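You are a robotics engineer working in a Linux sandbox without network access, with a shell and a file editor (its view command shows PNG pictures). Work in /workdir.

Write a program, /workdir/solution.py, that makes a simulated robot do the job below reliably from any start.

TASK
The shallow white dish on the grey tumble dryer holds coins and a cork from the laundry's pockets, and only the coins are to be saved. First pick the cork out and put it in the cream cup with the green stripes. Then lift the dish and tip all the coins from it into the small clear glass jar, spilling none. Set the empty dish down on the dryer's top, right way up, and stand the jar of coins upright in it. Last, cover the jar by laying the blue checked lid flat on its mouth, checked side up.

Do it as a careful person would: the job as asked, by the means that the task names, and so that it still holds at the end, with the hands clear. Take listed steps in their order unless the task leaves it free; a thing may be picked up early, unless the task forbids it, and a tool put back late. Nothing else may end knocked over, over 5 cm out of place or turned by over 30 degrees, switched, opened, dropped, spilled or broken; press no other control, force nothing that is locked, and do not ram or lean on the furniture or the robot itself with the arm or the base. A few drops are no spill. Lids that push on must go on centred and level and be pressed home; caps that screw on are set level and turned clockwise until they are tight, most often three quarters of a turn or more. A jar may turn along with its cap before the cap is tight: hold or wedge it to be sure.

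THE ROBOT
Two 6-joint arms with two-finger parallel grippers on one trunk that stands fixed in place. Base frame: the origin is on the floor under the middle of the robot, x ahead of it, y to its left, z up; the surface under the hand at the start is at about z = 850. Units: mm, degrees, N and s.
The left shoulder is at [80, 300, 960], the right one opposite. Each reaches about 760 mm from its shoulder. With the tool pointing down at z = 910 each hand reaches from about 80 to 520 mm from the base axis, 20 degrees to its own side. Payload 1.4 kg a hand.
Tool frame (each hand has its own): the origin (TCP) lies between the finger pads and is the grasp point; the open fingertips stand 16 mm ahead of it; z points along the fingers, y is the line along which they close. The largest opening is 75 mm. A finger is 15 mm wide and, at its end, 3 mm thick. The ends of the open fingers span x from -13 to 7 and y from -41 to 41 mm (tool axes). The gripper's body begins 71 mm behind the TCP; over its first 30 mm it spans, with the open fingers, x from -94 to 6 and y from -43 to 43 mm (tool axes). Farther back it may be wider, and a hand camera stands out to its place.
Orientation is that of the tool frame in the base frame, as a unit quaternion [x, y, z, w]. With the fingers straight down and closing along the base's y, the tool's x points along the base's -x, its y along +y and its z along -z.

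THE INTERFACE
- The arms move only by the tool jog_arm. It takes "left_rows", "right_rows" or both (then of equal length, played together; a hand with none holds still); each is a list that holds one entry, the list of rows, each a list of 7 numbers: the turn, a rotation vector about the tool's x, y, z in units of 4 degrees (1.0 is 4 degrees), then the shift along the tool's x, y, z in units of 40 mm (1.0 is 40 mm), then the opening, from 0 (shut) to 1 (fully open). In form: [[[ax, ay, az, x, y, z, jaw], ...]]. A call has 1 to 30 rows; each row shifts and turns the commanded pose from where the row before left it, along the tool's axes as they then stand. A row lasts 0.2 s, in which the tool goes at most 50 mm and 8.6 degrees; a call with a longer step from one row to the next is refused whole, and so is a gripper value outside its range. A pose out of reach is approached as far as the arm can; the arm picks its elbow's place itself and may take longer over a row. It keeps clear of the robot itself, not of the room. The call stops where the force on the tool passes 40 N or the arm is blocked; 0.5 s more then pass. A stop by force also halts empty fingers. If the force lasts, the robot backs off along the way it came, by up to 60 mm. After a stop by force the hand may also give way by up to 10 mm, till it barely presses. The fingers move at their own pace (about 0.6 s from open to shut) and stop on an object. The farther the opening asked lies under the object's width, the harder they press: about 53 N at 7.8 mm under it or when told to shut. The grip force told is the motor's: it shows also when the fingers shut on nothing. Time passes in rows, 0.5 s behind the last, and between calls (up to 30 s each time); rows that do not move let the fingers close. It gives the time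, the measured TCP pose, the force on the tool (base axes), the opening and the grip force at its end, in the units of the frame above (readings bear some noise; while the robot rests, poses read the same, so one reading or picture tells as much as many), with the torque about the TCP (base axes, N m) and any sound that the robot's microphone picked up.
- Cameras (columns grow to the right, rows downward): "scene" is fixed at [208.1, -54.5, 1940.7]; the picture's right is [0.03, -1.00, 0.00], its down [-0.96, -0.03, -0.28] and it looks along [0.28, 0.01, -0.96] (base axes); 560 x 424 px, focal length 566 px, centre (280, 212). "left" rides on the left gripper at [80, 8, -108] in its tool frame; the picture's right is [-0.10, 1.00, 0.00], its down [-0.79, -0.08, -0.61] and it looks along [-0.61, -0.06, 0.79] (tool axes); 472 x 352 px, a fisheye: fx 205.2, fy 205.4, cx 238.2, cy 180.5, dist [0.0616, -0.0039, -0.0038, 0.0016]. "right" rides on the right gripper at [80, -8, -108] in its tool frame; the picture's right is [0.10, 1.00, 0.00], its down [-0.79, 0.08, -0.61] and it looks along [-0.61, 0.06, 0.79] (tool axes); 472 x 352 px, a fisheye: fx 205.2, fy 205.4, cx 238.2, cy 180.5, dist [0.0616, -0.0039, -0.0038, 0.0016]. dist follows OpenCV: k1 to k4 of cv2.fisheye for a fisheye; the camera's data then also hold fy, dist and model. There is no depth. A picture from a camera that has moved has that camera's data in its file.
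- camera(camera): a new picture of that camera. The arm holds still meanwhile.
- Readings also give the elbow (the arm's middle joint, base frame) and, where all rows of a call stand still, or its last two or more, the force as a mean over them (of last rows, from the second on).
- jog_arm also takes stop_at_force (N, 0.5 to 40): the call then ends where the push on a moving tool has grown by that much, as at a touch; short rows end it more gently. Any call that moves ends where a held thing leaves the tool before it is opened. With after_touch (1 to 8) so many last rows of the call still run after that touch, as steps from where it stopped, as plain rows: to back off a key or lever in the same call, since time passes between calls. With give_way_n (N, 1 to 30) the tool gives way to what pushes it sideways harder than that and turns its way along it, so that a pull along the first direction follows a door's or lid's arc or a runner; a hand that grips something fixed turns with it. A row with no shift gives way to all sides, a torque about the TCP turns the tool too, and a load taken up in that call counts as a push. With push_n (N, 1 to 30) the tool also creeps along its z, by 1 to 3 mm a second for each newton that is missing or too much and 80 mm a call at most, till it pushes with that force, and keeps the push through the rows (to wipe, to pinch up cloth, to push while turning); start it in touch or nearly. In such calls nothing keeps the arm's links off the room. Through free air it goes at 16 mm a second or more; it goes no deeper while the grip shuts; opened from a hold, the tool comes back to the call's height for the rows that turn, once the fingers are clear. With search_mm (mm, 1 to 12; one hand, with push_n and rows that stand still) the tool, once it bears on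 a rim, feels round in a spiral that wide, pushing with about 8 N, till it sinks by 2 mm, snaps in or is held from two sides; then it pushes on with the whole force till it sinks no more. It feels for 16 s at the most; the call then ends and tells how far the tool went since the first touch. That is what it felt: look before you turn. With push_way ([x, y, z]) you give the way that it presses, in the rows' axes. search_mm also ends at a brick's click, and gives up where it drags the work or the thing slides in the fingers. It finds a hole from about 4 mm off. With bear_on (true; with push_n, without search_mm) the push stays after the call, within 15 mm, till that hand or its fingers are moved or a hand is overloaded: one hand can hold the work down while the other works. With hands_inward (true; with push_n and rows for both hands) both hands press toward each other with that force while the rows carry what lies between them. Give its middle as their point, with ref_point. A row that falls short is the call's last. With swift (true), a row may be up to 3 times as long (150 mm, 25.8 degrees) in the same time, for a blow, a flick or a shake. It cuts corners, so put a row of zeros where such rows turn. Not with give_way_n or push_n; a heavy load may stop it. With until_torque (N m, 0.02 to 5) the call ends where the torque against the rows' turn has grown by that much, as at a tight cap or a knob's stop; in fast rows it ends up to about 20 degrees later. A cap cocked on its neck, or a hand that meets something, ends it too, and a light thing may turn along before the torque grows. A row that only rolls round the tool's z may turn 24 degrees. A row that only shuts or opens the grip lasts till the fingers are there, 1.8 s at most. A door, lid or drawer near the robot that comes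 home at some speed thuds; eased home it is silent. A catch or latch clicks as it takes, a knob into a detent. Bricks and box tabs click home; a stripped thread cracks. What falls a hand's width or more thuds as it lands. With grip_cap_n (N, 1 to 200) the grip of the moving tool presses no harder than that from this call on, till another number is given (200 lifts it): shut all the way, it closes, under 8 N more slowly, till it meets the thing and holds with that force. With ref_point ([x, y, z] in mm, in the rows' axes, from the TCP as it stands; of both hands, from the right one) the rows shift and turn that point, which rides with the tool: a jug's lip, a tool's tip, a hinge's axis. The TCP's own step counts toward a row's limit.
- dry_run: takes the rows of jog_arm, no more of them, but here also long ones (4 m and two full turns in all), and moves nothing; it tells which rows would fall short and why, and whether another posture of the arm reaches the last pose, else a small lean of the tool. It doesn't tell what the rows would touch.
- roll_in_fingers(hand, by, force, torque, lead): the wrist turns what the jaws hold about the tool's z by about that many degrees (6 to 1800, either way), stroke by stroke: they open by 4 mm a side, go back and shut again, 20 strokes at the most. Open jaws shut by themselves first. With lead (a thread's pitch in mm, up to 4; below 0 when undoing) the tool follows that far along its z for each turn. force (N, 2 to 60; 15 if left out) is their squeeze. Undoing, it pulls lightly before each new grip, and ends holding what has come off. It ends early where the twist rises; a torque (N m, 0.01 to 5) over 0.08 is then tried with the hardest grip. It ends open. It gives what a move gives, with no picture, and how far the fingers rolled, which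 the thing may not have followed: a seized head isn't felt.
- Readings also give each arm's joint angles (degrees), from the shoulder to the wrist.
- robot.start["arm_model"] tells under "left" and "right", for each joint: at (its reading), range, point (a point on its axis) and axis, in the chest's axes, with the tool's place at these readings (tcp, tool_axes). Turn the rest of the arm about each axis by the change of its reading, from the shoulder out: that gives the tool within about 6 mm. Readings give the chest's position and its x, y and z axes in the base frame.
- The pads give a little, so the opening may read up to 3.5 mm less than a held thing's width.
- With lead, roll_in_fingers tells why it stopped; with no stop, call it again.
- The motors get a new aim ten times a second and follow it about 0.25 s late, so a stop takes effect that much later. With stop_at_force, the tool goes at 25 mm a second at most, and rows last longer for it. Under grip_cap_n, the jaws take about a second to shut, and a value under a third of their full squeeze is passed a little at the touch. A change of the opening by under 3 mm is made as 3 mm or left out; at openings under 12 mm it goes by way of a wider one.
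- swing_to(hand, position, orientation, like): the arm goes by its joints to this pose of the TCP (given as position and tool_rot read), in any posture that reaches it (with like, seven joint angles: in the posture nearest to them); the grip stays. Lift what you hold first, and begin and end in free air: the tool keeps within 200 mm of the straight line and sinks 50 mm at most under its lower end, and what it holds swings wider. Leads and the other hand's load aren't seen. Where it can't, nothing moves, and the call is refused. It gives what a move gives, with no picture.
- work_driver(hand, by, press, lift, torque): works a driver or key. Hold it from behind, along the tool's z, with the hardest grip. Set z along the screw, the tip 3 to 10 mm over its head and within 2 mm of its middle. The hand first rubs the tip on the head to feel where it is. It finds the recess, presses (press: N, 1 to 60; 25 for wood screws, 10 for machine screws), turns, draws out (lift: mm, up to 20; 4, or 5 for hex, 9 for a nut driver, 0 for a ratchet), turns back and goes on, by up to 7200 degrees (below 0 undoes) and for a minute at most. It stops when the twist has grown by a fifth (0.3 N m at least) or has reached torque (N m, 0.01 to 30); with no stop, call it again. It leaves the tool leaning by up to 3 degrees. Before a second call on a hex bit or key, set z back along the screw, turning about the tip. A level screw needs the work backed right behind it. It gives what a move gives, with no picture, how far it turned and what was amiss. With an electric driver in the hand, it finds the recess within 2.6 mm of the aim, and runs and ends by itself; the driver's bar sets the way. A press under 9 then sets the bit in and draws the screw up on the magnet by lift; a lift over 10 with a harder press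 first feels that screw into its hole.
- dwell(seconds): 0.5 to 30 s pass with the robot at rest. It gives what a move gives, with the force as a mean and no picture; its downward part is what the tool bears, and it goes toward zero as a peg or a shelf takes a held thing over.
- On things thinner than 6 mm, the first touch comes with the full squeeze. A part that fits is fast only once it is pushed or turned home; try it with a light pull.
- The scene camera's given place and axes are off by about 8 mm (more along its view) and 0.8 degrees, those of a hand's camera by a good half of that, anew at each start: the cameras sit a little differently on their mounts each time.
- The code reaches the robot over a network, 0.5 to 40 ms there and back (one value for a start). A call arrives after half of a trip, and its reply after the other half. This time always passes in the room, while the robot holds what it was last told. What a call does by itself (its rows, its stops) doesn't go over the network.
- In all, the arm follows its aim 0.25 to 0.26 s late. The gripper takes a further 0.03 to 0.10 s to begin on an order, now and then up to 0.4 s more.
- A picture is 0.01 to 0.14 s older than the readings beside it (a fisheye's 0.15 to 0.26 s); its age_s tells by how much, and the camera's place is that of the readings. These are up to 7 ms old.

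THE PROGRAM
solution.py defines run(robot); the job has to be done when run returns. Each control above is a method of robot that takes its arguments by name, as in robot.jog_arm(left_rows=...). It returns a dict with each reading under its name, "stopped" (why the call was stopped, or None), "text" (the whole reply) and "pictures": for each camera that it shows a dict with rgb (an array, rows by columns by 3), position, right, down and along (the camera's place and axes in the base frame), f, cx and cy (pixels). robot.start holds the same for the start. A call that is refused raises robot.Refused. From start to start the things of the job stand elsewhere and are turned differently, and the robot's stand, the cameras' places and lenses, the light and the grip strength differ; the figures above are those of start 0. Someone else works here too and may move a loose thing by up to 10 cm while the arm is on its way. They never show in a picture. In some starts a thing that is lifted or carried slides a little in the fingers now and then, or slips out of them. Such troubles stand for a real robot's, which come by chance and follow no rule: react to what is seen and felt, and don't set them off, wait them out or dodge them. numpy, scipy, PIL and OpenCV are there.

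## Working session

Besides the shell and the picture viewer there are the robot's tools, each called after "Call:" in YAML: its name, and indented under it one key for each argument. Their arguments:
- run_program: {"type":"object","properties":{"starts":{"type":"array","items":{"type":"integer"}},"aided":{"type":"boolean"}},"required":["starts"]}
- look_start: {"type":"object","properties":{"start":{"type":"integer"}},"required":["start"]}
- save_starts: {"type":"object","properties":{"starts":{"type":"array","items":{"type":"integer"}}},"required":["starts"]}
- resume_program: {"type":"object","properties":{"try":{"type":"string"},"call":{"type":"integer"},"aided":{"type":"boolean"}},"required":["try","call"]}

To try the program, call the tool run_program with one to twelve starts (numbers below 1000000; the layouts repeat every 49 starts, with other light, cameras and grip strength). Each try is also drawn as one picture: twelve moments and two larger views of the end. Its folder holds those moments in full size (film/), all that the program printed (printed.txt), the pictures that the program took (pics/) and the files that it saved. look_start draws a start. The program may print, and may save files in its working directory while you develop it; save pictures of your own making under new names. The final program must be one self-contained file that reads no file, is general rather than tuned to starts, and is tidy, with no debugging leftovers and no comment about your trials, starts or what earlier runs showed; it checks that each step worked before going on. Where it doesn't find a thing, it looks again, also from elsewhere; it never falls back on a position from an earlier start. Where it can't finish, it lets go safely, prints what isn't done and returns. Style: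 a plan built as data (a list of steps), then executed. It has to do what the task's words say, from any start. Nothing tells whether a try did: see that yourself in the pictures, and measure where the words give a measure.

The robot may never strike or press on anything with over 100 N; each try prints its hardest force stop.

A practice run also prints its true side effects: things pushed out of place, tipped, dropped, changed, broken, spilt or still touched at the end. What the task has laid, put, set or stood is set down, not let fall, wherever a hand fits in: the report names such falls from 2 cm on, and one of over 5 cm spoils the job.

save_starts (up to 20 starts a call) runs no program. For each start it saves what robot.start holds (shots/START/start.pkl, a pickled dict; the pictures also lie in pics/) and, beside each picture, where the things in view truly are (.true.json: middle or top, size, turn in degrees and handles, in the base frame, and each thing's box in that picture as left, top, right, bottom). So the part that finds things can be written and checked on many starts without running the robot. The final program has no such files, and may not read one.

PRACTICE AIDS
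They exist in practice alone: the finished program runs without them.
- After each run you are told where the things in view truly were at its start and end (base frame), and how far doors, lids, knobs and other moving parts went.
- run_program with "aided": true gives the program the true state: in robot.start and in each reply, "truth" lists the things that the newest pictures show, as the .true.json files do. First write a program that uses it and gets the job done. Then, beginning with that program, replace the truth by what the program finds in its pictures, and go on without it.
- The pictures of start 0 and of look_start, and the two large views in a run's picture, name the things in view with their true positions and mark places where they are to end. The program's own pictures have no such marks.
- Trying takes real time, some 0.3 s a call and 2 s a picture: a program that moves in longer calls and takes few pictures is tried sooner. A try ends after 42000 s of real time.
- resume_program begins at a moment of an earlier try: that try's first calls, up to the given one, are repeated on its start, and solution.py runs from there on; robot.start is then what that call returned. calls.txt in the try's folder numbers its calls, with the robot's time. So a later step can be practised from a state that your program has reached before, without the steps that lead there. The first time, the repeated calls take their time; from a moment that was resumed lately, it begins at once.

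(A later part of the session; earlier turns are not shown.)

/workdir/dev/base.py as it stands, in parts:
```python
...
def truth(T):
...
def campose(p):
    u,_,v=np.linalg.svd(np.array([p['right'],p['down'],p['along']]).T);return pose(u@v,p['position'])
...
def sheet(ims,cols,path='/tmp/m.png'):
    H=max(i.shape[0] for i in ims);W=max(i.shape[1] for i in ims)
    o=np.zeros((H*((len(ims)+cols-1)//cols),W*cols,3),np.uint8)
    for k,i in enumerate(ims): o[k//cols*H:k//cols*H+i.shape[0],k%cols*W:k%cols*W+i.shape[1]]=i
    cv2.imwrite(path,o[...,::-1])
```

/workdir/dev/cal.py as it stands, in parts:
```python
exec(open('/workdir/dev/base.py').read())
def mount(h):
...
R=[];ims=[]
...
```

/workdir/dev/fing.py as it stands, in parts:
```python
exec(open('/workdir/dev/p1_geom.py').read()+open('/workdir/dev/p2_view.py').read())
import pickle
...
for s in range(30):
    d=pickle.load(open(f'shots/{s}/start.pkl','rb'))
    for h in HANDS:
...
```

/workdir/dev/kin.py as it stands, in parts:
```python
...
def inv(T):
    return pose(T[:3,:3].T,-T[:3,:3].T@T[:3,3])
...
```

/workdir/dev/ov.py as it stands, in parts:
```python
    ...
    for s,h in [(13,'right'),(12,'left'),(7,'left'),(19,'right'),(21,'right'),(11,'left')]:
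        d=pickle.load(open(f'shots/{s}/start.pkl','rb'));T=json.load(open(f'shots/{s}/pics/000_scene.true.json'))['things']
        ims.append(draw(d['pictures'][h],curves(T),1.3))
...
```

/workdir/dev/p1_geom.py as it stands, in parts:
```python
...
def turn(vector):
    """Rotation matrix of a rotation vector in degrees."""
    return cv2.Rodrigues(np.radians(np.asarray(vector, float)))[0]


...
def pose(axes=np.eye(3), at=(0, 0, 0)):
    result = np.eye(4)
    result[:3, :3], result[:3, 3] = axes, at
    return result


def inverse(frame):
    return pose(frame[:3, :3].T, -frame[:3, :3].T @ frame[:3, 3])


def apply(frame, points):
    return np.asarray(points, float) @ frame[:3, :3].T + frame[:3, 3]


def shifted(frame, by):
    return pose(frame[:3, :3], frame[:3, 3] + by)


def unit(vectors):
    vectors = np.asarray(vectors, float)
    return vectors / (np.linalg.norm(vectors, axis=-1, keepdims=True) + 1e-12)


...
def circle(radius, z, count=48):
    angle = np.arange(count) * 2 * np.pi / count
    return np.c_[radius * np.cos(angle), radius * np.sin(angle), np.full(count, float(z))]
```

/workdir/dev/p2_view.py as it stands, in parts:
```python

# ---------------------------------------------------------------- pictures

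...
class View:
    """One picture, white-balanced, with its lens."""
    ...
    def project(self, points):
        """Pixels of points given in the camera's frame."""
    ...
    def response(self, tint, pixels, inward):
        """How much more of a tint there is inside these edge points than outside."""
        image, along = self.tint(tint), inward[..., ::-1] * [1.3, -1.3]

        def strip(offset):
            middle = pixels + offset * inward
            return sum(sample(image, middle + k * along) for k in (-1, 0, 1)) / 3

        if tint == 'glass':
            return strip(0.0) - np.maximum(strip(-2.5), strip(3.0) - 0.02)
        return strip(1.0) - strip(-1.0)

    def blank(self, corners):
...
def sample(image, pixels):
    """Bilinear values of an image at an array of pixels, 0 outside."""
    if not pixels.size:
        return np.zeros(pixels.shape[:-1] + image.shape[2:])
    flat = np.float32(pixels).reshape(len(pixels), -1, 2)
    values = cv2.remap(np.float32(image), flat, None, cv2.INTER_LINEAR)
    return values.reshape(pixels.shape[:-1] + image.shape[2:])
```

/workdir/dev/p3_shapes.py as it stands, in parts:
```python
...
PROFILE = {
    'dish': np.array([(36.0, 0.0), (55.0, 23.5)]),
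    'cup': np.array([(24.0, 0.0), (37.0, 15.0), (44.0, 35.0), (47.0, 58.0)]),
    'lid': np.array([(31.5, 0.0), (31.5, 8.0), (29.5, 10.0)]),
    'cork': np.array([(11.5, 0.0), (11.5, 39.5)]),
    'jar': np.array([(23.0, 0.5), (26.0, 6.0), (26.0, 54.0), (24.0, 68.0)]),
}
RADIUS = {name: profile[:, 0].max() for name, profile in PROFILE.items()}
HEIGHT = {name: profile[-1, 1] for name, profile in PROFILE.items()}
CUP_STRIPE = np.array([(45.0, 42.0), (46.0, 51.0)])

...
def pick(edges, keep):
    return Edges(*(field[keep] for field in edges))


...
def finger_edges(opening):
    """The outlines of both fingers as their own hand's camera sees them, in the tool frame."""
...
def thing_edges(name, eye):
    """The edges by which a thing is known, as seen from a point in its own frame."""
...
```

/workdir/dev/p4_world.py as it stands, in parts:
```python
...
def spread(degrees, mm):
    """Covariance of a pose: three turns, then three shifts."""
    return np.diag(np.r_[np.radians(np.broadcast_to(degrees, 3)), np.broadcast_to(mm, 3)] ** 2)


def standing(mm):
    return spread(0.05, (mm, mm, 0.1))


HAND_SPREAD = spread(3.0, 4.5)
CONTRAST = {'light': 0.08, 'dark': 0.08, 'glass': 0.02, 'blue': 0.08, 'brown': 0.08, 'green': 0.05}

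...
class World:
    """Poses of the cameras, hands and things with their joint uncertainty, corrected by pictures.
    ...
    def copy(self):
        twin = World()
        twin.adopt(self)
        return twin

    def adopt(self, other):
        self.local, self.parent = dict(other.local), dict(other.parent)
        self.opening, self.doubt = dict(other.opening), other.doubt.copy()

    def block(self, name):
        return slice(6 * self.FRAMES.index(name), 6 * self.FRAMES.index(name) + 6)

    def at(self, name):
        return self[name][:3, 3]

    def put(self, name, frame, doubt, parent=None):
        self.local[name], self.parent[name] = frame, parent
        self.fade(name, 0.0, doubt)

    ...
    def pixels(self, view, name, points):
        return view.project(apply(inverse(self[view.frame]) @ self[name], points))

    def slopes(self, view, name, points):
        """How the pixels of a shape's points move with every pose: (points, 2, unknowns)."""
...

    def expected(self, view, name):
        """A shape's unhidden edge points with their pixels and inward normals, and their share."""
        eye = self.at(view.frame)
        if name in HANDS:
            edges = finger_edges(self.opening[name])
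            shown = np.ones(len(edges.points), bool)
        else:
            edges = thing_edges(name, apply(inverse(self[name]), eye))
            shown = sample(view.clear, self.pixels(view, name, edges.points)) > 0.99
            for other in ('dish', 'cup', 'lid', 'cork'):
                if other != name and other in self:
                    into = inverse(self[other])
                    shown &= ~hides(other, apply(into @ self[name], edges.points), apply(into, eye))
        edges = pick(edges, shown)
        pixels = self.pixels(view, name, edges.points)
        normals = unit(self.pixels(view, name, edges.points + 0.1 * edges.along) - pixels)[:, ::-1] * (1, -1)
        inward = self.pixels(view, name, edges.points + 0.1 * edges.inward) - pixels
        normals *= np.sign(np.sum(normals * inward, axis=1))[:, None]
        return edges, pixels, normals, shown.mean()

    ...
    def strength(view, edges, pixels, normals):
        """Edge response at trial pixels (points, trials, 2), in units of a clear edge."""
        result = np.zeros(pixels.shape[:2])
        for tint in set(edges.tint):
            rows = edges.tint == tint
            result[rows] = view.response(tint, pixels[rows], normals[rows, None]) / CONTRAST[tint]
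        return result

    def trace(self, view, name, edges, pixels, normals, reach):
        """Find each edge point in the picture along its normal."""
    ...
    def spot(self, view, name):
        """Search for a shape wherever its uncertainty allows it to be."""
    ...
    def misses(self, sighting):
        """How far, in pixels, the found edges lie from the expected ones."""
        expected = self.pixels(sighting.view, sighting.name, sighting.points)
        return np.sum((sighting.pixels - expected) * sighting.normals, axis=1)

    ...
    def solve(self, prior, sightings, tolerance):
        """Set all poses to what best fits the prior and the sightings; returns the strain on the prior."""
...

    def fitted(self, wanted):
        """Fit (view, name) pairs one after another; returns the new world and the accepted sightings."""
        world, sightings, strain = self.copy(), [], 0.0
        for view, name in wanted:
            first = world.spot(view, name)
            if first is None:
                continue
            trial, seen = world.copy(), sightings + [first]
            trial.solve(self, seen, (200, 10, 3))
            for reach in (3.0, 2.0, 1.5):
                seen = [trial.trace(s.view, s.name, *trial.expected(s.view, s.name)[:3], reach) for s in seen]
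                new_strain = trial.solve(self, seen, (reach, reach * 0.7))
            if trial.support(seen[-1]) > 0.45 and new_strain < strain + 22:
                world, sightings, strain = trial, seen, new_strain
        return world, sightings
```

View /tmp/m.png

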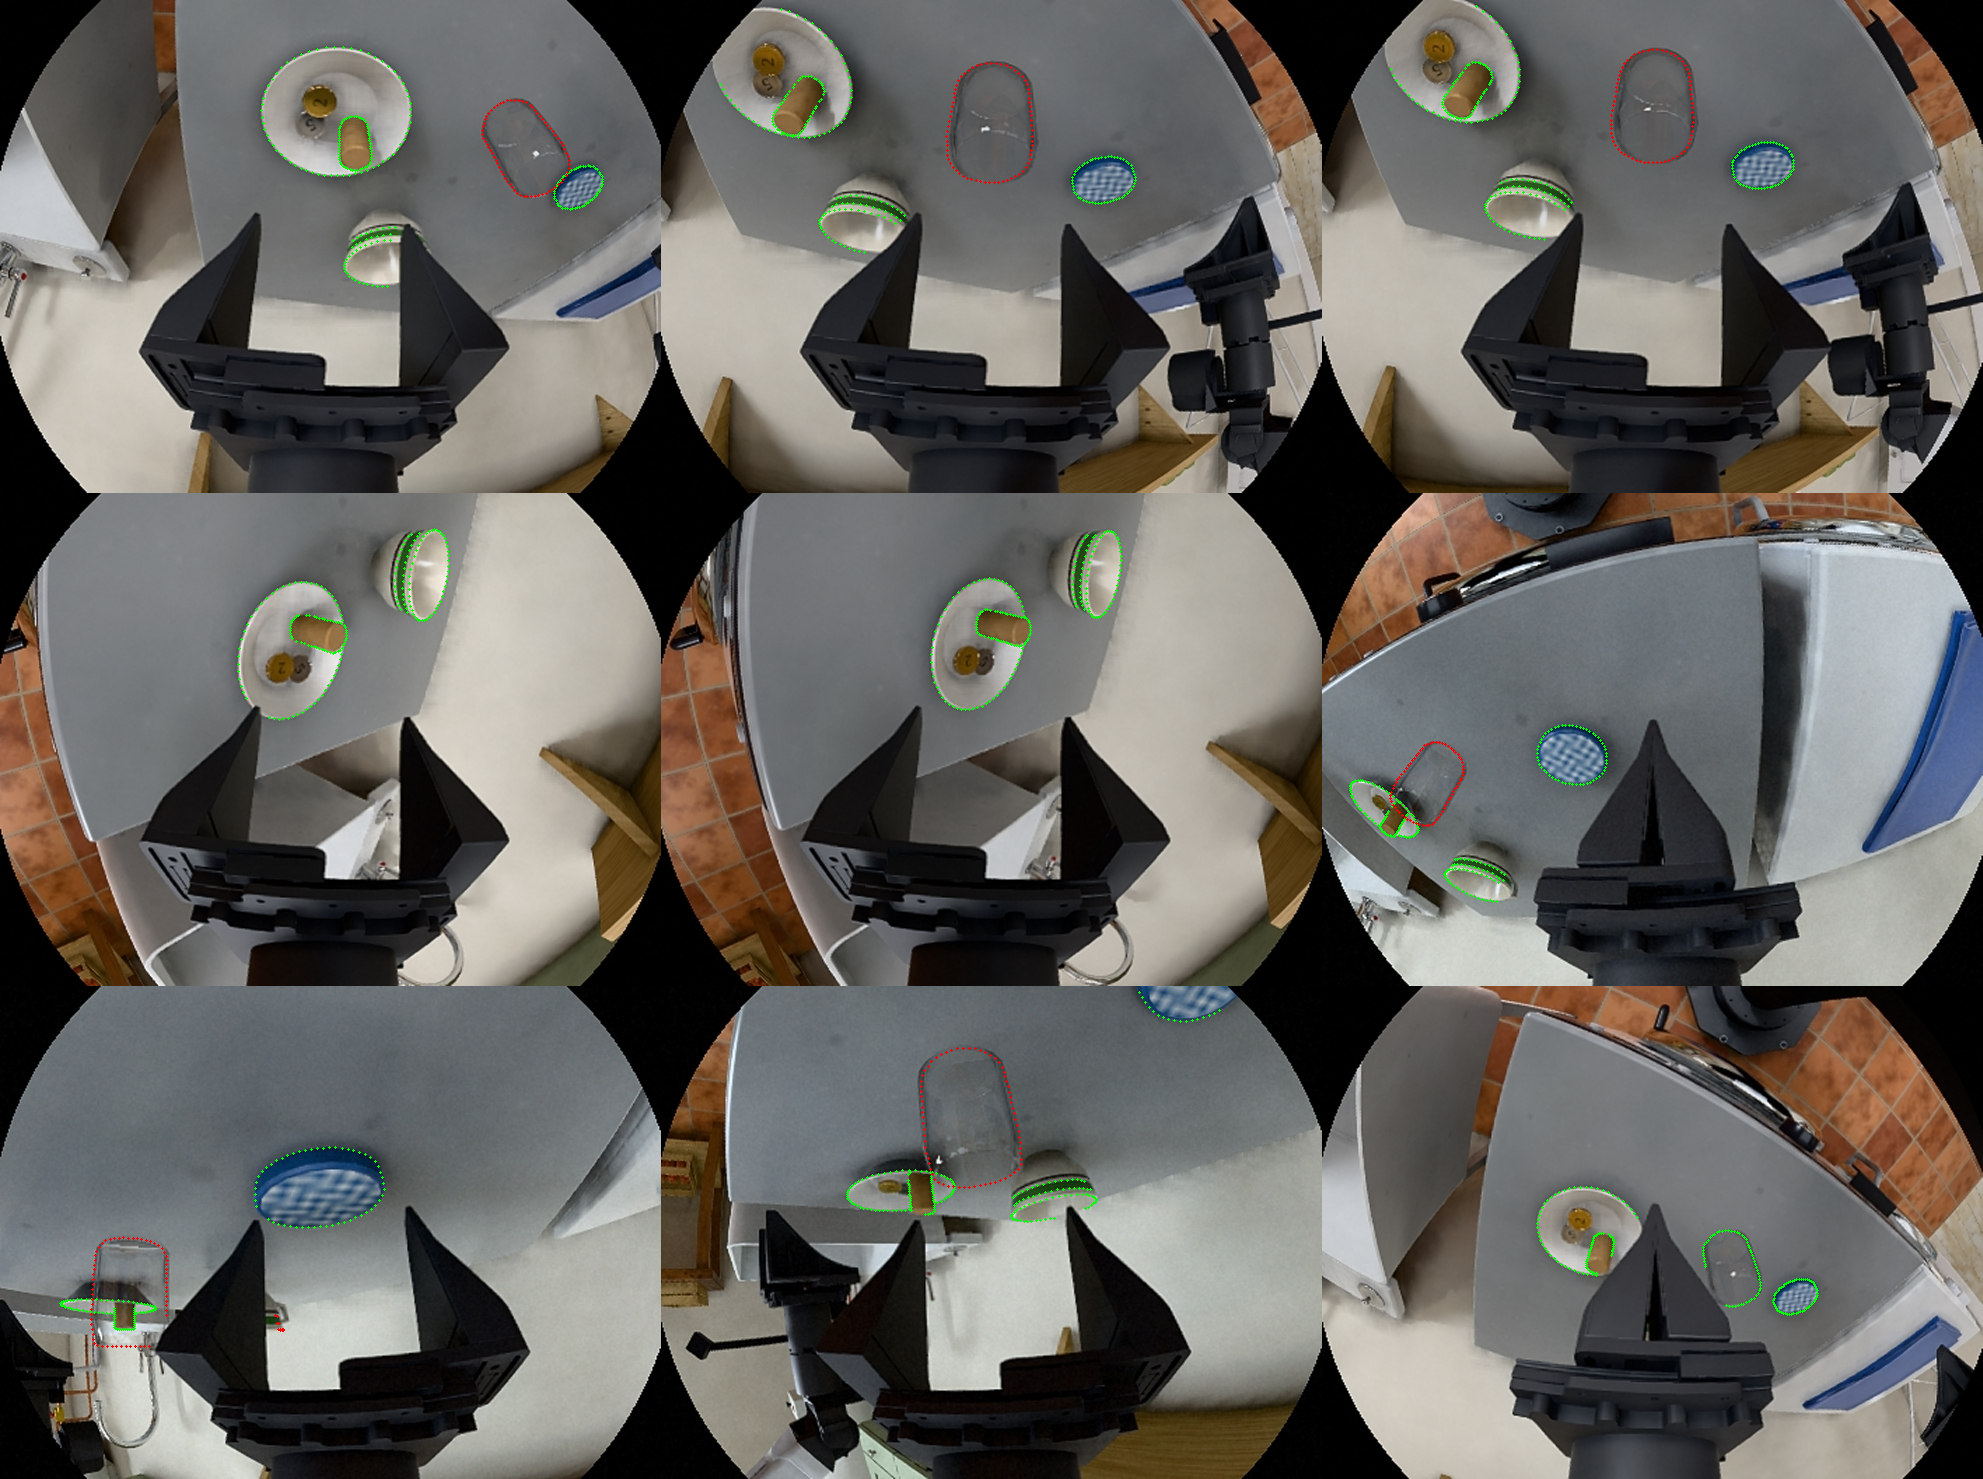

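```bash
cd /workdir; cat > dev/shape_ba.py <<'E'
def shape_ba(R,names,iters=6,sr=1.5):
    # R: list of (world, sightings, view, hand, pic); refines knots of the shapes
    K=[(n,PROFILE[n],i) for n in names for i in range(len(PROFILE[n]))]+([('cup',CUP_STRIPE,0),('cup',CUP_STRIPE,1)] if 'cup' in names else [])
    for it in range(iters):
        N=2*len(K);A=np.eye(N)/sr**2;b=np.zeros(N);keep=[];res={}
        for w,S,v,h,p in R:
            Js=[];Jp=[];m=[];wt=[]
            for n in {s.name for s in S if s.view is v}|set(names)&{'cup'}:
                e,px,nr,_=w.expected(v,n)
                if len(px)<10: continue
                s=w.trace(v,n,e,px,nr,2.5 if it<3 else 1.5)
                rows=np.einsum('pij,pi->pj',w.slopes(v,n,s.points),s.normals);g=rows[:,w.block(n)][:,3:]
                J=np.zeros((len(px),N));gr=np.sum(g*unit(s.points*(1,1,0)),1)
                for k,(kn,arr,i) in enumerate(K):
                    if kn!=n: continue
                    sh=np.interp(s.points[:,2],arr[:,1],np.eye(len(arr))[i])
                    if n=='cup': sh=1.*(abs(s.points[:,2]-arr[i,1])<.01)
                    J[:,2*k]=sh*gr;J[:,2*k+1]=sh*g[:,2]
                mm=w.misses(s);Js.append(J);Jp.append(rows[:,w.block(h)]);m.append(mm);wt.append(s.weights/(1+(mm/1.5)**2)**2)
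                res.setdefault(n,[]).extend(abs(mm[s.weights>.5]))
            if not Js: continue
            Js,Jp,m,wt=map(np.concatenate,(Js,Jp,m,wt))
            Hi=np.linalg.inv(Jp.T@(Jp*wt[:,None])+np.linalg.inv(HAND_SPREAD));C=Js.T@(Jp*wt[:,None]);bp=Jp.T@(wt*m)
            A+=Js.T@(Js*wt[:,None])-C@Hi@C.T;b+=Js.T@(wt*m)-C@Hi@bp;keep.append((w,h,Hi,C,bp))
        x=np.linalg.solve(A,b)
        for k,(kn,arr,i) in enumerate(K): arr[i]+=x[2*k:2*k+2]
        for w,h,Hi,C,bp in keep:
            st=Hi@(bp-C.T@x);w.local[h]=w.local[h]@pose(turn(np.degrees(st[:3])),st[3:])
        print({n:round(float(np.mean(r)),2) for n,r in res.items()})
    for n in names: print(n,PROFILE[n].round(1).tolist())
    print(CUP_STRIPE.round(1).tolist())
def jar_patch(w,v):
    eye=apply(inverse(w['jar']),w.at(v.frame));d=np.hypot(*eye[:2]);f=unit(eye*(1,1,0));sd=np.cross(UP,f)
    z,r=np.mgrid[85:-20:-.25,-35:35:.25]
    P=r[...,None]*(sd*np.sqrt(1-(r/d)**2)[...,None]+f*(r/d)[...,None])+z[...,None]*UP
    im=sample(v.rgb,w.pixels(v,'jar',P));im=np.uint8(np.clip((im/np.median(im)-1)*450+140,0,255))
    for zz in(0,20,40,60,68):
        for rr in(-27,-20,20,27): cv2.circle(im,(int((rr+35)*4),int((85-zz)*4)),1,(255,0,0),-1)
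    cv2.putText(im,'%d'%np.degrees(np.arctan2(eye[2]-34,d)),(120,20),0,.6,(255,255,0))
    return im
E
cat > /tmp/a.py <<'E'
import io,contextlib
with contextlib.redirect_stdout(io.StringIO()): exec(open('dev/cal.py').read())
exec(open('dev/shape_ba.py').read())
shape_ba(R,['dish','cup','lid','cork'],8)
sheet([jar_patch(R[k][0],R[k][2]) for k in (3,4,5,6,7,8,13,15,16,17,18,19,21,23)],7)
E
python3 /tmp/a.py
```

```text
{'jar': 0.95, 'lid': 0.49, 'cup': 0.73, 'dish': 0.28, 'cork': 0.44}
{'jar': 0.89, 'lid': 0.31, 'cup': 0.44, 'dish': 0.21, 'cork': 0.16}
{'jar': 0.86, 'lid': 0.28, 'cup': 0.46, 'dish': 0.21, 'cork': 0.16}
{'jar': 0.73, 'lid': 0.23, 'cup': 0.25, 'dish': 0.2, 'cork': 0.16}
{'jar': 0.73, 'lid': 0.22, 'cup': 0.25, 'dish': 0.2, 'cork': 0.16}
{'jar': 0.73, 'lid': 0.22, 'cup': 0.24, 'dish': 0.2, 'cork': 0.16}
{'jar': 0.73, 'lid': 0.22, 'cup': 0.24, 'dish': 0.2, 'cork': 0.16}
{'jar': 0.73, 'lid': 0.22, 'cup': 0.24, 'dish': 0.2, 'cork': 0.16}
dish [[36.0, 0.0], [54.5, 22.3]]
cup [[24.0, 0.0], [37.0, 15.0], [44.0, 35.0], [46.9, 55.7]]
lid [[32.8, -0.3], [33.3, 6.8], [32.7, 8.4]]
cork [[11.4, 0.3], [11.1, 37.1]]
[[44.3, 41.9], [45.5, 50.3]]
```

View /tmp/m.png

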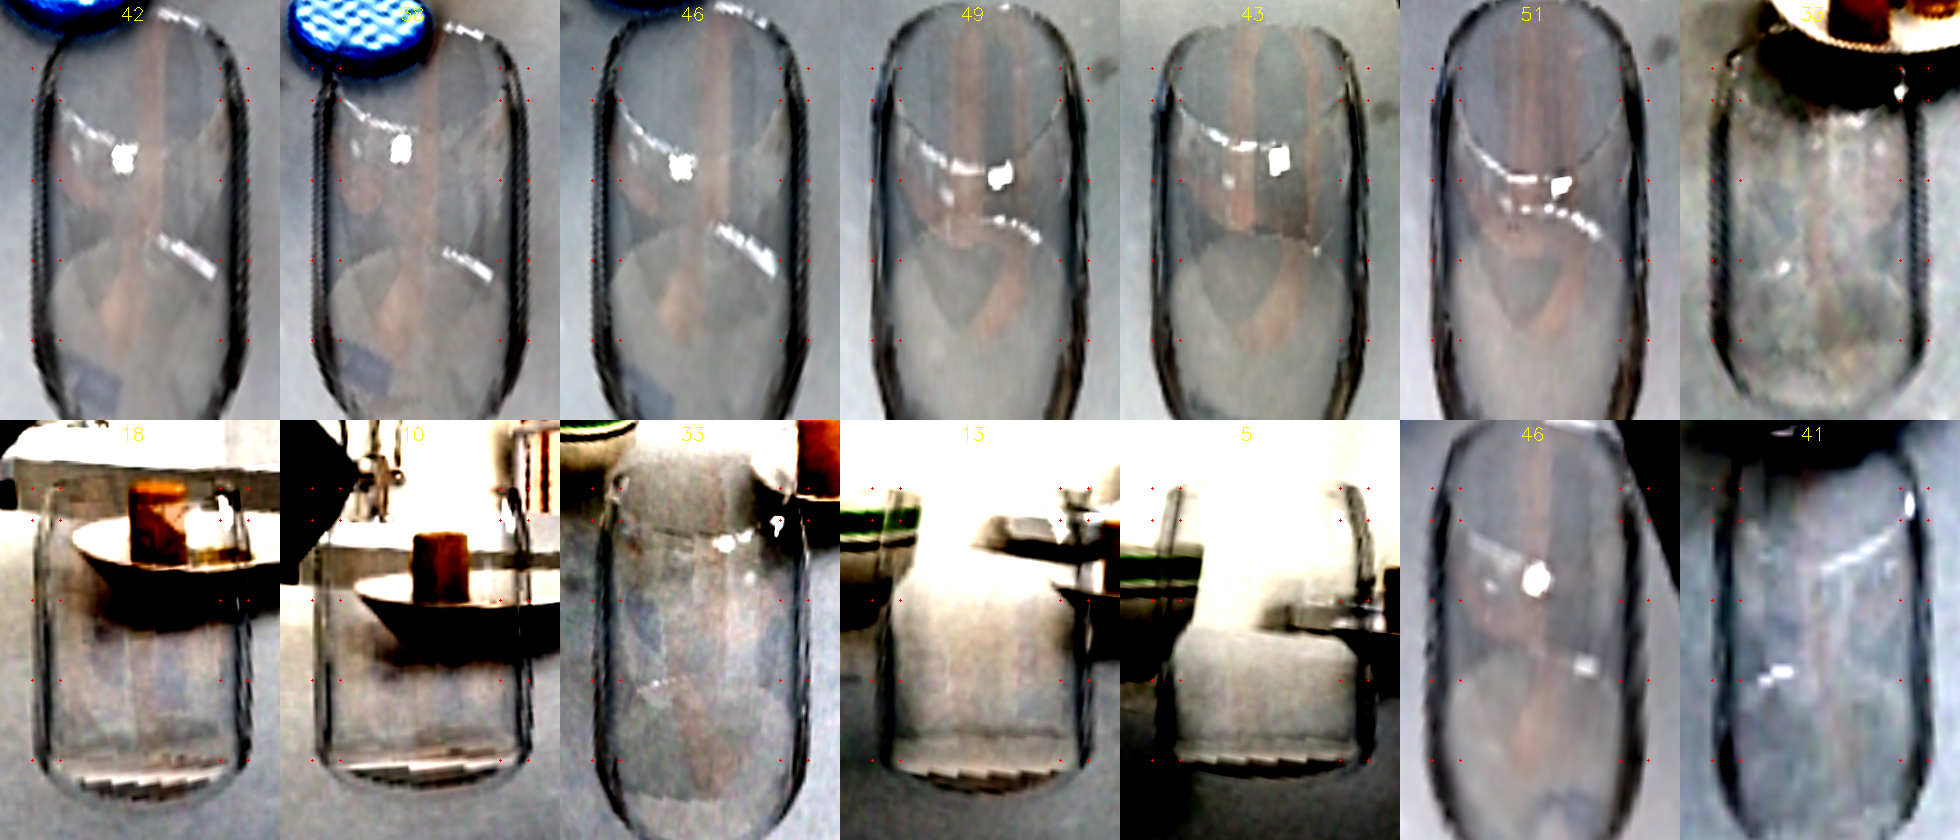

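```bash
cd /workdir; python3 - <<'E'
import re
def sub(f,a,b):
    s=open(f).read();assert a in s,a;open(f,'w').write(s.replace(a,b))
sub('dev/p2_view.py',"""        if tint == 'glass':
            return strip(0.0) - np.maximum(strip(-2.5), strip(3.0) - 0.02)
""","""        if tint == 'glass':
            band = strip(1.0)
            return np.minimum(band - strip(-1.0), band - np.minimum(strip(4.0), strip(8.0)) + 0.02)
""")
sub('dev/p3_shapes.py',"(55.0, 23.5)","(54.5, 22.8)")
sub('dev/p3_shapes.py',"(47.0, 58.0)","(46.9, 56.2)")
sub('dev/p3_shapes.py',"(31.5, 0.0), (31.5, 8.0), (29.5, 10.0)","(32.9, 0.0), (33.2, 7.0), (32.5, 9.0)")
sub('dev/p3_shapes.py',"(11.5, 0.0), (11.5, 39.5)","(11.4, 0.5), (11.1, 37.8)")
sub('dev/p3_shapes.py',"(23.0, 0.5), (26.0, 6.0), (26.0, 54.0), (24.0, 68.0)","(24.0, 0.0), (27.0, 7.0), (27.0, 52.0), (24.5, 67.0)")
sub('dev/p3_shapes.py',"(45.0, 42.0), (46.0, 51.0)","(44.3, 42.4), (45.5, 50.8)")
sub('dev/p4_world.py',"'glass': 0.02","'glass': 0.035")
E
cat > dev/edit.py <<'E'
def sub(f,a,b):
    import glob
    f=glob.glob(f'/workdir/dev/{f}_*.py')[0]
    s=open(f).read();assert s.count(a)==1,(s.count(a),a);open(f,'w').write(s.replace(a,b))
def between_sub(f,a,z,b):
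    import glob
    f=glob.glob(f'/workdir/dev/{f}_*.py')[0]
    s=open(f).read();i=s.index(a);j=s.index(z,i+1) if z else len(s);open(f,'w').write(s[:i]+b+s[j:])
E
cat > dev/p5_search.py <<'E'


# ---------------------------------------------------------------- finding things anew

def corky(rgb):
    """Whether colours are the brown of cork rather than the yellow of brass."""
    red, green, blue = np.moveaxis(rgb, -1, 0)
    return (red > 0.35) & (blue < 0.62 * red) & (blue > 0.27 * red) & (
        np.abs((green - blue) / (red - blue + 1e-6) - 0.53) < 0.11)


def looks_right(world, view, name):
    """The share of a thing's expected patch that has its colour."""
    points = np.vstack([circle(share * RADIUS[name], HEIGHT[name], 16) for share in (0.3, 0.55, 0.8)])
    if name == 'jar':
        points = np.vstack([circle(radius, 34, 24) for radius in (38, 46)])
    pixels = world.pixels(view, name, points)
    rgb = sample(view.rgb, pixels)[sample(view.clear, pixels) > 0.5]
    if not len(rgb):
        return 0.0
    red, _, blue = rgb.T
    pale = rgb.min(1) / (rgb.max(1) + 1e-6)
    return float(np.mean({'dish': (pale > 0.72) & (red > 0.9),
                          'cup': (pale > 0.55) & (red > 1.06 * blue),
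                          'lid': blue > 1.08 * red,
                          'cork': corky(rgb),
                          'jar': (pale > 0.8) & (red > 0.5)}[name]))


def candidates(world, view, name, seat, region):
    """Likely poses, best first, for a thing seated like this anywhere in a region of the top."""
    trial, found = world.copy(), []
    offsets = np.c_[np.mgrid[-39:40:3, -39:40:3].reshape(2, -1).T, np.zeros(27 * 27)]
    for x, y in itertools.product(*(np.arange(low + 39, high + 39, 78) for low, high in zip(*region))):
        trial.put(name, pose(seat[:3, :3], (x, y, seat[2, 3])), standing(1))
        if not sample(view.clear, trial.pixels(view, name, circle(40, 10, 6))).any():
            continue
        edges, _, normals, _ = trial.expected(view, name, unhidden=False)
        edges, normals = pick(edges, slice(None, None, 2)), normals[::2]
        placed = apply(trial[name], edges.points)[:, None] + offsets
        pixels = view.project(apply(inverse(trial[view.frame]), placed))
        score = np.mean(np.tanh(trial.strength(view, edges, pixels, normals) / 1.5) * sample(view.clear, pixels), 0)
        found.append((score.max(), shifted(trial[name], offsets[score.argmax()])))
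    return [frame for score, frame in sorted(found, key=lambda item: -item[0]) if score > 0.25]


def search(world, view, name, frames):
    """Try a thing at these poses and keep the one the picture bears out best; tells whether one did."""
    best, winner, tried = 0.0, None, 0
    for frame in frames:
        trial = world.copy()
        trial.put(name, frame, resting(frame, 3))
        if tried >= 5 or looks_right(trial, view, name) < 0.5:
            continue
        tried += 1
        trial, seen = trial.fitted([(view, name)], search=False)
        if seen:
            support, share = trial.support(seen[0]), trial.expected(view, name)[3]
            merit = support * looks_right(trial, view, name) * share ** 0.5
            if support > (0.6 if name == 'jar' else 0.5) and share > 0.45 and merit > best:
                best, winner = merit, trial
    if winner:
        world.put(name, winner[name], resting(winner[name], 40))
        world.adopt(world.fitted([(view, name)], search=False)[0])
    return best


def find_top(world, view):
    """Corners of the plain grey surface that the known things stand on."""
    cell, origin = 4.0, np.array([200.0, -800.0])
    grid = np.moveaxis(np.mgrid[:200, :400], 0, -1) * cell + origin
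    pixels = view.project(apply(inverse(world[view.frame]), np.dstack([grid, np.full(grid.shape[:2], TOP)])))
    rgb = cv2.GaussianBlur(sample(view.rgb, pixels), (0, 0), 0.8)
    light = np.log(rgb.mean(2) + 0.05)
    plain = (ndimage.morphological_gradient(light, 3) < 0.08) & (rgb.min(2) > 0.75 * rgb.max(2))
    plain = ndimage.binary_opening(plain & (sample(view.clear, pixels) > 0.5), iterations=2)
    labels = ndimage.label(plain)[0]
    near = np.any([np.linalg.norm(grid - world.at(name)[:2], axis=2) < RADIUS[name] + 50
                   for name in PROFILE if name in world], axis=0)
    if not (near & plain).any():
        return None
    top = labels == np.bincount(labels[near & plain]).argmax()
    spans = [np.flatnonzero(top.sum(axis) > 0.3 * top.sum(axis).max())[[0, -1]] for axis in (1, 0)]
    return np.transpose(spans) * cell + origin
E
python3 - <<'E'
exec(open('/workdir/dev/edit.py').read())
sub('p4',"""HAND_SPREAD =""","""def resting(frame, mm):
    \"\"\"Covariance of a thing that can only slide and swivel on a level surface.\"\"\"
    axes = np.kron(np.eye(2), frame[:3, :3])
    return axes.T @ spread((0.05, 0.05, 10), (mm, mm, 0.3)) @ axes


HAND_SPREAD =""")
sub('p4',"def expected(self, view, name):","def expected(self, view, name, unhidden=True):")
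sub('p4',"""        if name in HANDS:
            edges = finger_edges(self.opening[name])
            shown = np.ones(len(edges.points), bool)
        else:
            edges = thing_edges(name, apply(inverse(self[name]), eye))
""","""        if name in HANDS:
            edges = finger_edges(self.opening[name])
        else:
            edges = thing_edges(name, apply(inverse(self[name]), eye))
        shown = np.ones(len(edges.points), bool)
        if unhidden and name in PROFILE:
""")
sub('p4',"def fitted(self, wanted):","def fitted(self, wanted, search=True):")
sub('p4',"first = world.spot(view, name)","first = world.spot(view, name) if search else world.trace(view, name, *world.expected(view, name)[:3], 3.0)")
E
cat > /tmp/a.py <<'E'
import io,contextlib
with contextlib.redirect_stdout(io.StringIO()): exec(open('dev/cal.py').read())
exec(open('dev/shape_ba.py').read())
print([[round(w.support(s),2) for s in S if s.name=='jar'] for w,S,*_ in R])
shape_ba(R,['jar'],6)
E
python3 /tmp/a.py
cat > dev/t_scene.py <<'E'
exec(open('/workdir/dev/base.py').read())
for s in range(30):
    d=pickle.load(open(f'shots/{s}/start.pkl','rb'));TT=json.load(open(f'shots/{s}/pics/000_scene.true.json'))['things'];T=truth(TT)
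    p=d['pictures']['scene'];v=View('scene',p);W=World();W.put('scene',campose(p),spread(.6,(6,6,12)))
    t=time.time();o='';reg=np.array([(250,-600),(950,600)]);off=None
    for n in('dish','cup','lid','jar','cork'):
        if n=='jar':
            reg=find_top(W,v);c=np.array([x for x in TT if 'top' in x][0]['top'][:2]);o+=f' top {np.int32(reg-c-off).ravel()}'
        m=search(W,v,n,candidates(W,v,n,pose(at=(0,0,TOP+8*(n=='cork'))),reg))
        if m:
            e=(W.at(n)-T[n])[:2]
            o+=f' {n} {m:.2f} {np.int32(np.round(e if off is None else e-off))}'
            if off is None: off=e
        else: o+=f' {n} MISSING'
    print(s,o,round(time.time()-t,1))
E
python3 dev/t_scene.py
```

```text
[[0.71], [0.94], [0.69], [0.75], [0.71], [0.76], [0.91], [0.82], [0.88], [], [], [], [], [0.72], [0.73], [0.62], [0.55], [0.54], [], [], [1.0], [0.84], [0.71], [0.68]]
{'cup': 0.44, 'jar': 0.63, 'lid': 0.27, 'dish': 0.2, 'cork': 0.2}
{'cup': 0.44, 'jar': 0.48, 'lid': 0.27, 'dish': 0.2, 'cork': 0.2}
{'cup': 0.46, 'jar': 0.47, 'lid': 0.28, 'dish': 0.2, 'cork': 0.2}
{'cup': 0.23, 'jar': 0.34, 'lid': 0.23, 'dish': 0.2, 'cork': 0.2}
{'cup': 0.23, 'jar': 0.34, 'lid': 0.23, 'dish': 0.2, 'cork': 0.2}
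{'cup': 0.23, 'jar': 0.34, 'lid': 0.23, 'dish': 0.2, 'cork': 0.2}
jar [[26.0, 2.4], [26.8, 4.0], [26.6, 54.0], [23.9, 67.4]]
[[44.3, 42.4], [45.5, 50.8]]
0  dish 0.54 [-17   6] cup 0.99 [-3  0] lid 0.96 [ 0 -2] top [-274 -383  377  288] jar 0.96 [-1  0] cork 0.95 [-2  1] 1.8
1  dish 0.69 [  1 -10] cup 1.00 [-2 -2] lid 1.00 [-1 -4] top [-273 -293  270  282] jar 0.90 [-4 -4] cork 1.00 [-6 -2] 1.6
2  dish 0.81 [-2 -1] cup 1.00 [-2 -3] lid 0.92 [-1 -4] top [-273 -293  214  282] jar 0.96 [-2 -5] cork 1.00 [-5 -5] 1.6
3  dish 0.90 [227 173] cup 1.00 [-219 -187] lid 0.98 [-216 -189] top [-492 -480   55   95] jar 0.99 [-219 -186] cork 0.98 [-221 -186] 1.9
4  dish 0.79 [-7  4] cup 0.92 [ 0 -1] lid 0.98 [1 0] top [-276 -295  143  288] jar 1.00 [ 2 -2] cork 0.99 [ 4 -2] 1.5
5  dish 0.71 [1 5] cup 1.00 [-3  0] lid 0.98 [-3 -4] top [-281 -293  270  282] jar 0.89 [-5 -4] cork 0.99 [-5 -1] 1.7
6  dish 0.81 [3 5] cup 0.96 [-3  1] lid 1.00 [-5 -1] top [-278 -291  121  168] jar 1.00 [-2  1] cork 0.93 [0 3] 1.4
7  dish 0.79 [-21   1] cup 0.90 [ 2 -3] lid 0.87 [1 1] top [-279 -302  208  285] jar 1.00 [ 3 -1] cork 1.00 [ 5 -6] 1.5
8  dish 0.81 [-2  5] cup 0.98 [-1 -1] lid 1.00 [ 0 -1] top [-280 -295  223  284] jar 0.96 [-2  2] cork 1.00 [-3  3] 1.6
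9  dish 0.71 [-3 -3] cup 1.00 [-1  0] lid 1.00 [ 1 -2] top [-277 -296  270  283] jar 0.90 [-2 -2] cork 1.00 [-4 -2] 1.7
10  dish 0.69 [ 7 18] cup 1.00 [ 3 -1] lid 0.98 [ 1 -1] top [-274 -387  353  288] jar 0.94 [-2 -2] cork 1.00 [-3 -3] 1.9
11  dish 0.81 [-5 -7] cup 0.96 [-1 -3] lid 1.00 [ 0 -5] top [-274 -249  121  282] jar 1.00 [ 2 -6] cork 0.90 [ 3 -5] 1.4
12  dish 0.96 [332 158] cup MISSING lid MISSING top [-580 -557   79  122] jar 0.93 [-305 -177] cork 1.00 [-298 -182] 1.9
13  dish 0.47 [ 6 -1] cup 1.00 [-5  4] lid 0.95 [-6  0] top [-277 -341  266  290] jar 0.94 [-3  2] cork 0.87 [-4  3] 1.6
14  dish 0.61 [-3 25] cup 0.94 [-1 -6] lid 1.00 [ 2 -7] top [-272 -286  131  269] jar 1.00 [ 3 -1] cork 0.83 [ 0 -1] 1.3
15  dish 0.73 [  2 -19] cup 0.98 [ 0 -1] lid 1.00 [5 0] top [-272 -402  351  285] jar 1.00 [0 1] cork 0.99 [-4  1] 1.6
16  dish 0.69 [ -5 -20] cup 1.00 [0 0] lid 1.00 [ 2 -3] top [-272 -291  275  284] jar 0.94 [0 3] cork 0.99 [-3  3] 1.6
17  dish 0.62 [-2 -7] cup 1.00 [ 0 -3] lid 0.96 [ 4 -4] top [-273 -354  362  285] jar 0.90 [0 0] cork 0.91 [-2  1] 1.7
18  dish 0.81 [-8 10] cup 0.98 [-1  0] lid 0.98 [0 0] top [-280 -293  207  286] jar 1.00 [-1  0] cork 0.99 [-3  2] 1.3
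19  dish 0.63 [ 2 -4] cup 1.00 [ 0 -1] lid 1.00 [ 1 -2] top [-276 -293  271  286] jar 0.99 [-2  3] cork 0.98 [-2  3] 1.5
20  dish 0.69 [5 6] cup 1.00 [-1 -2] lid 1.00 [ 3 -1] top [-273 -294  274  285] jar 1.00 [-1  0] cork 0.99 [-4  0] 1.7
21  dish 0.62 [-6 -2] cup 0.96 [-2  0] lid 1.00 [ 0 -2] top [-280 -287  267  288] jar 1.00 [-2  2] cork 0.99 [-1  3] 1.5
22  dish 0.73 [-17  -2] cup 0.92 [-1 -3] lid 0.93 [ 1 -3] top [-279 -289  220  282] jar 1.00 [ 0 -5] cork 0.99 [ 0 -7] 1.4
23  dish 0.65 [-11   5] cup 1.00 [-3  2] lid 1.00 [-5 -2] top [-282 -296  269  283] jar 0.97 [-4 -3] cork 0.97 [-1 -1] 1.6
24  dish 0.69 [  4 -13] cup 1.00 [-2  1] lid 0.98 [-3 -7] top [-275 -393  356  282] jar 0.89 [-4 -4] cork 0.97 [-4 -3] 1.9
25  dish 0.77 [144 265] cup 1.00 [-149 -273] lid 0.93 [-149 -275] top [-423 -563  124   16] jar 0.97 [-149 -273] cork 0.90 [-148 -273] 1.6
26  dish 0.67 [-1  3] cup 0.97 [1 0] lid 1.00 [1 0] top [-280 -370  411  289] jar 0.89 [-1  0] cork 0.92 [-2  0] 1.8
27  dish 0.77 [32 -3] cup 0.81 [ 2 -2] lid 1.00 [ 2 -3] top [-276 -297  267  282] jar 0.94 [-1 -3] cork 0.98 [-5 -3] 1.4
28  dish 0.81 [ 1 -3] cup 0.82 [ 0 -2] lid 0.98 [ 4 -3] top [-273 -291  210  284] jar 1.00 [ 0 -3] cork 0.98 [-5 -5] 1.4
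29  dish 0.45 [12 -7] cup 0.90 [-1  2] lid 1.00 [ 1 -1] top [-273 -293  274  286] jar 1.00 [-1  0] cork 0.99 [-1  1] 1.6
```

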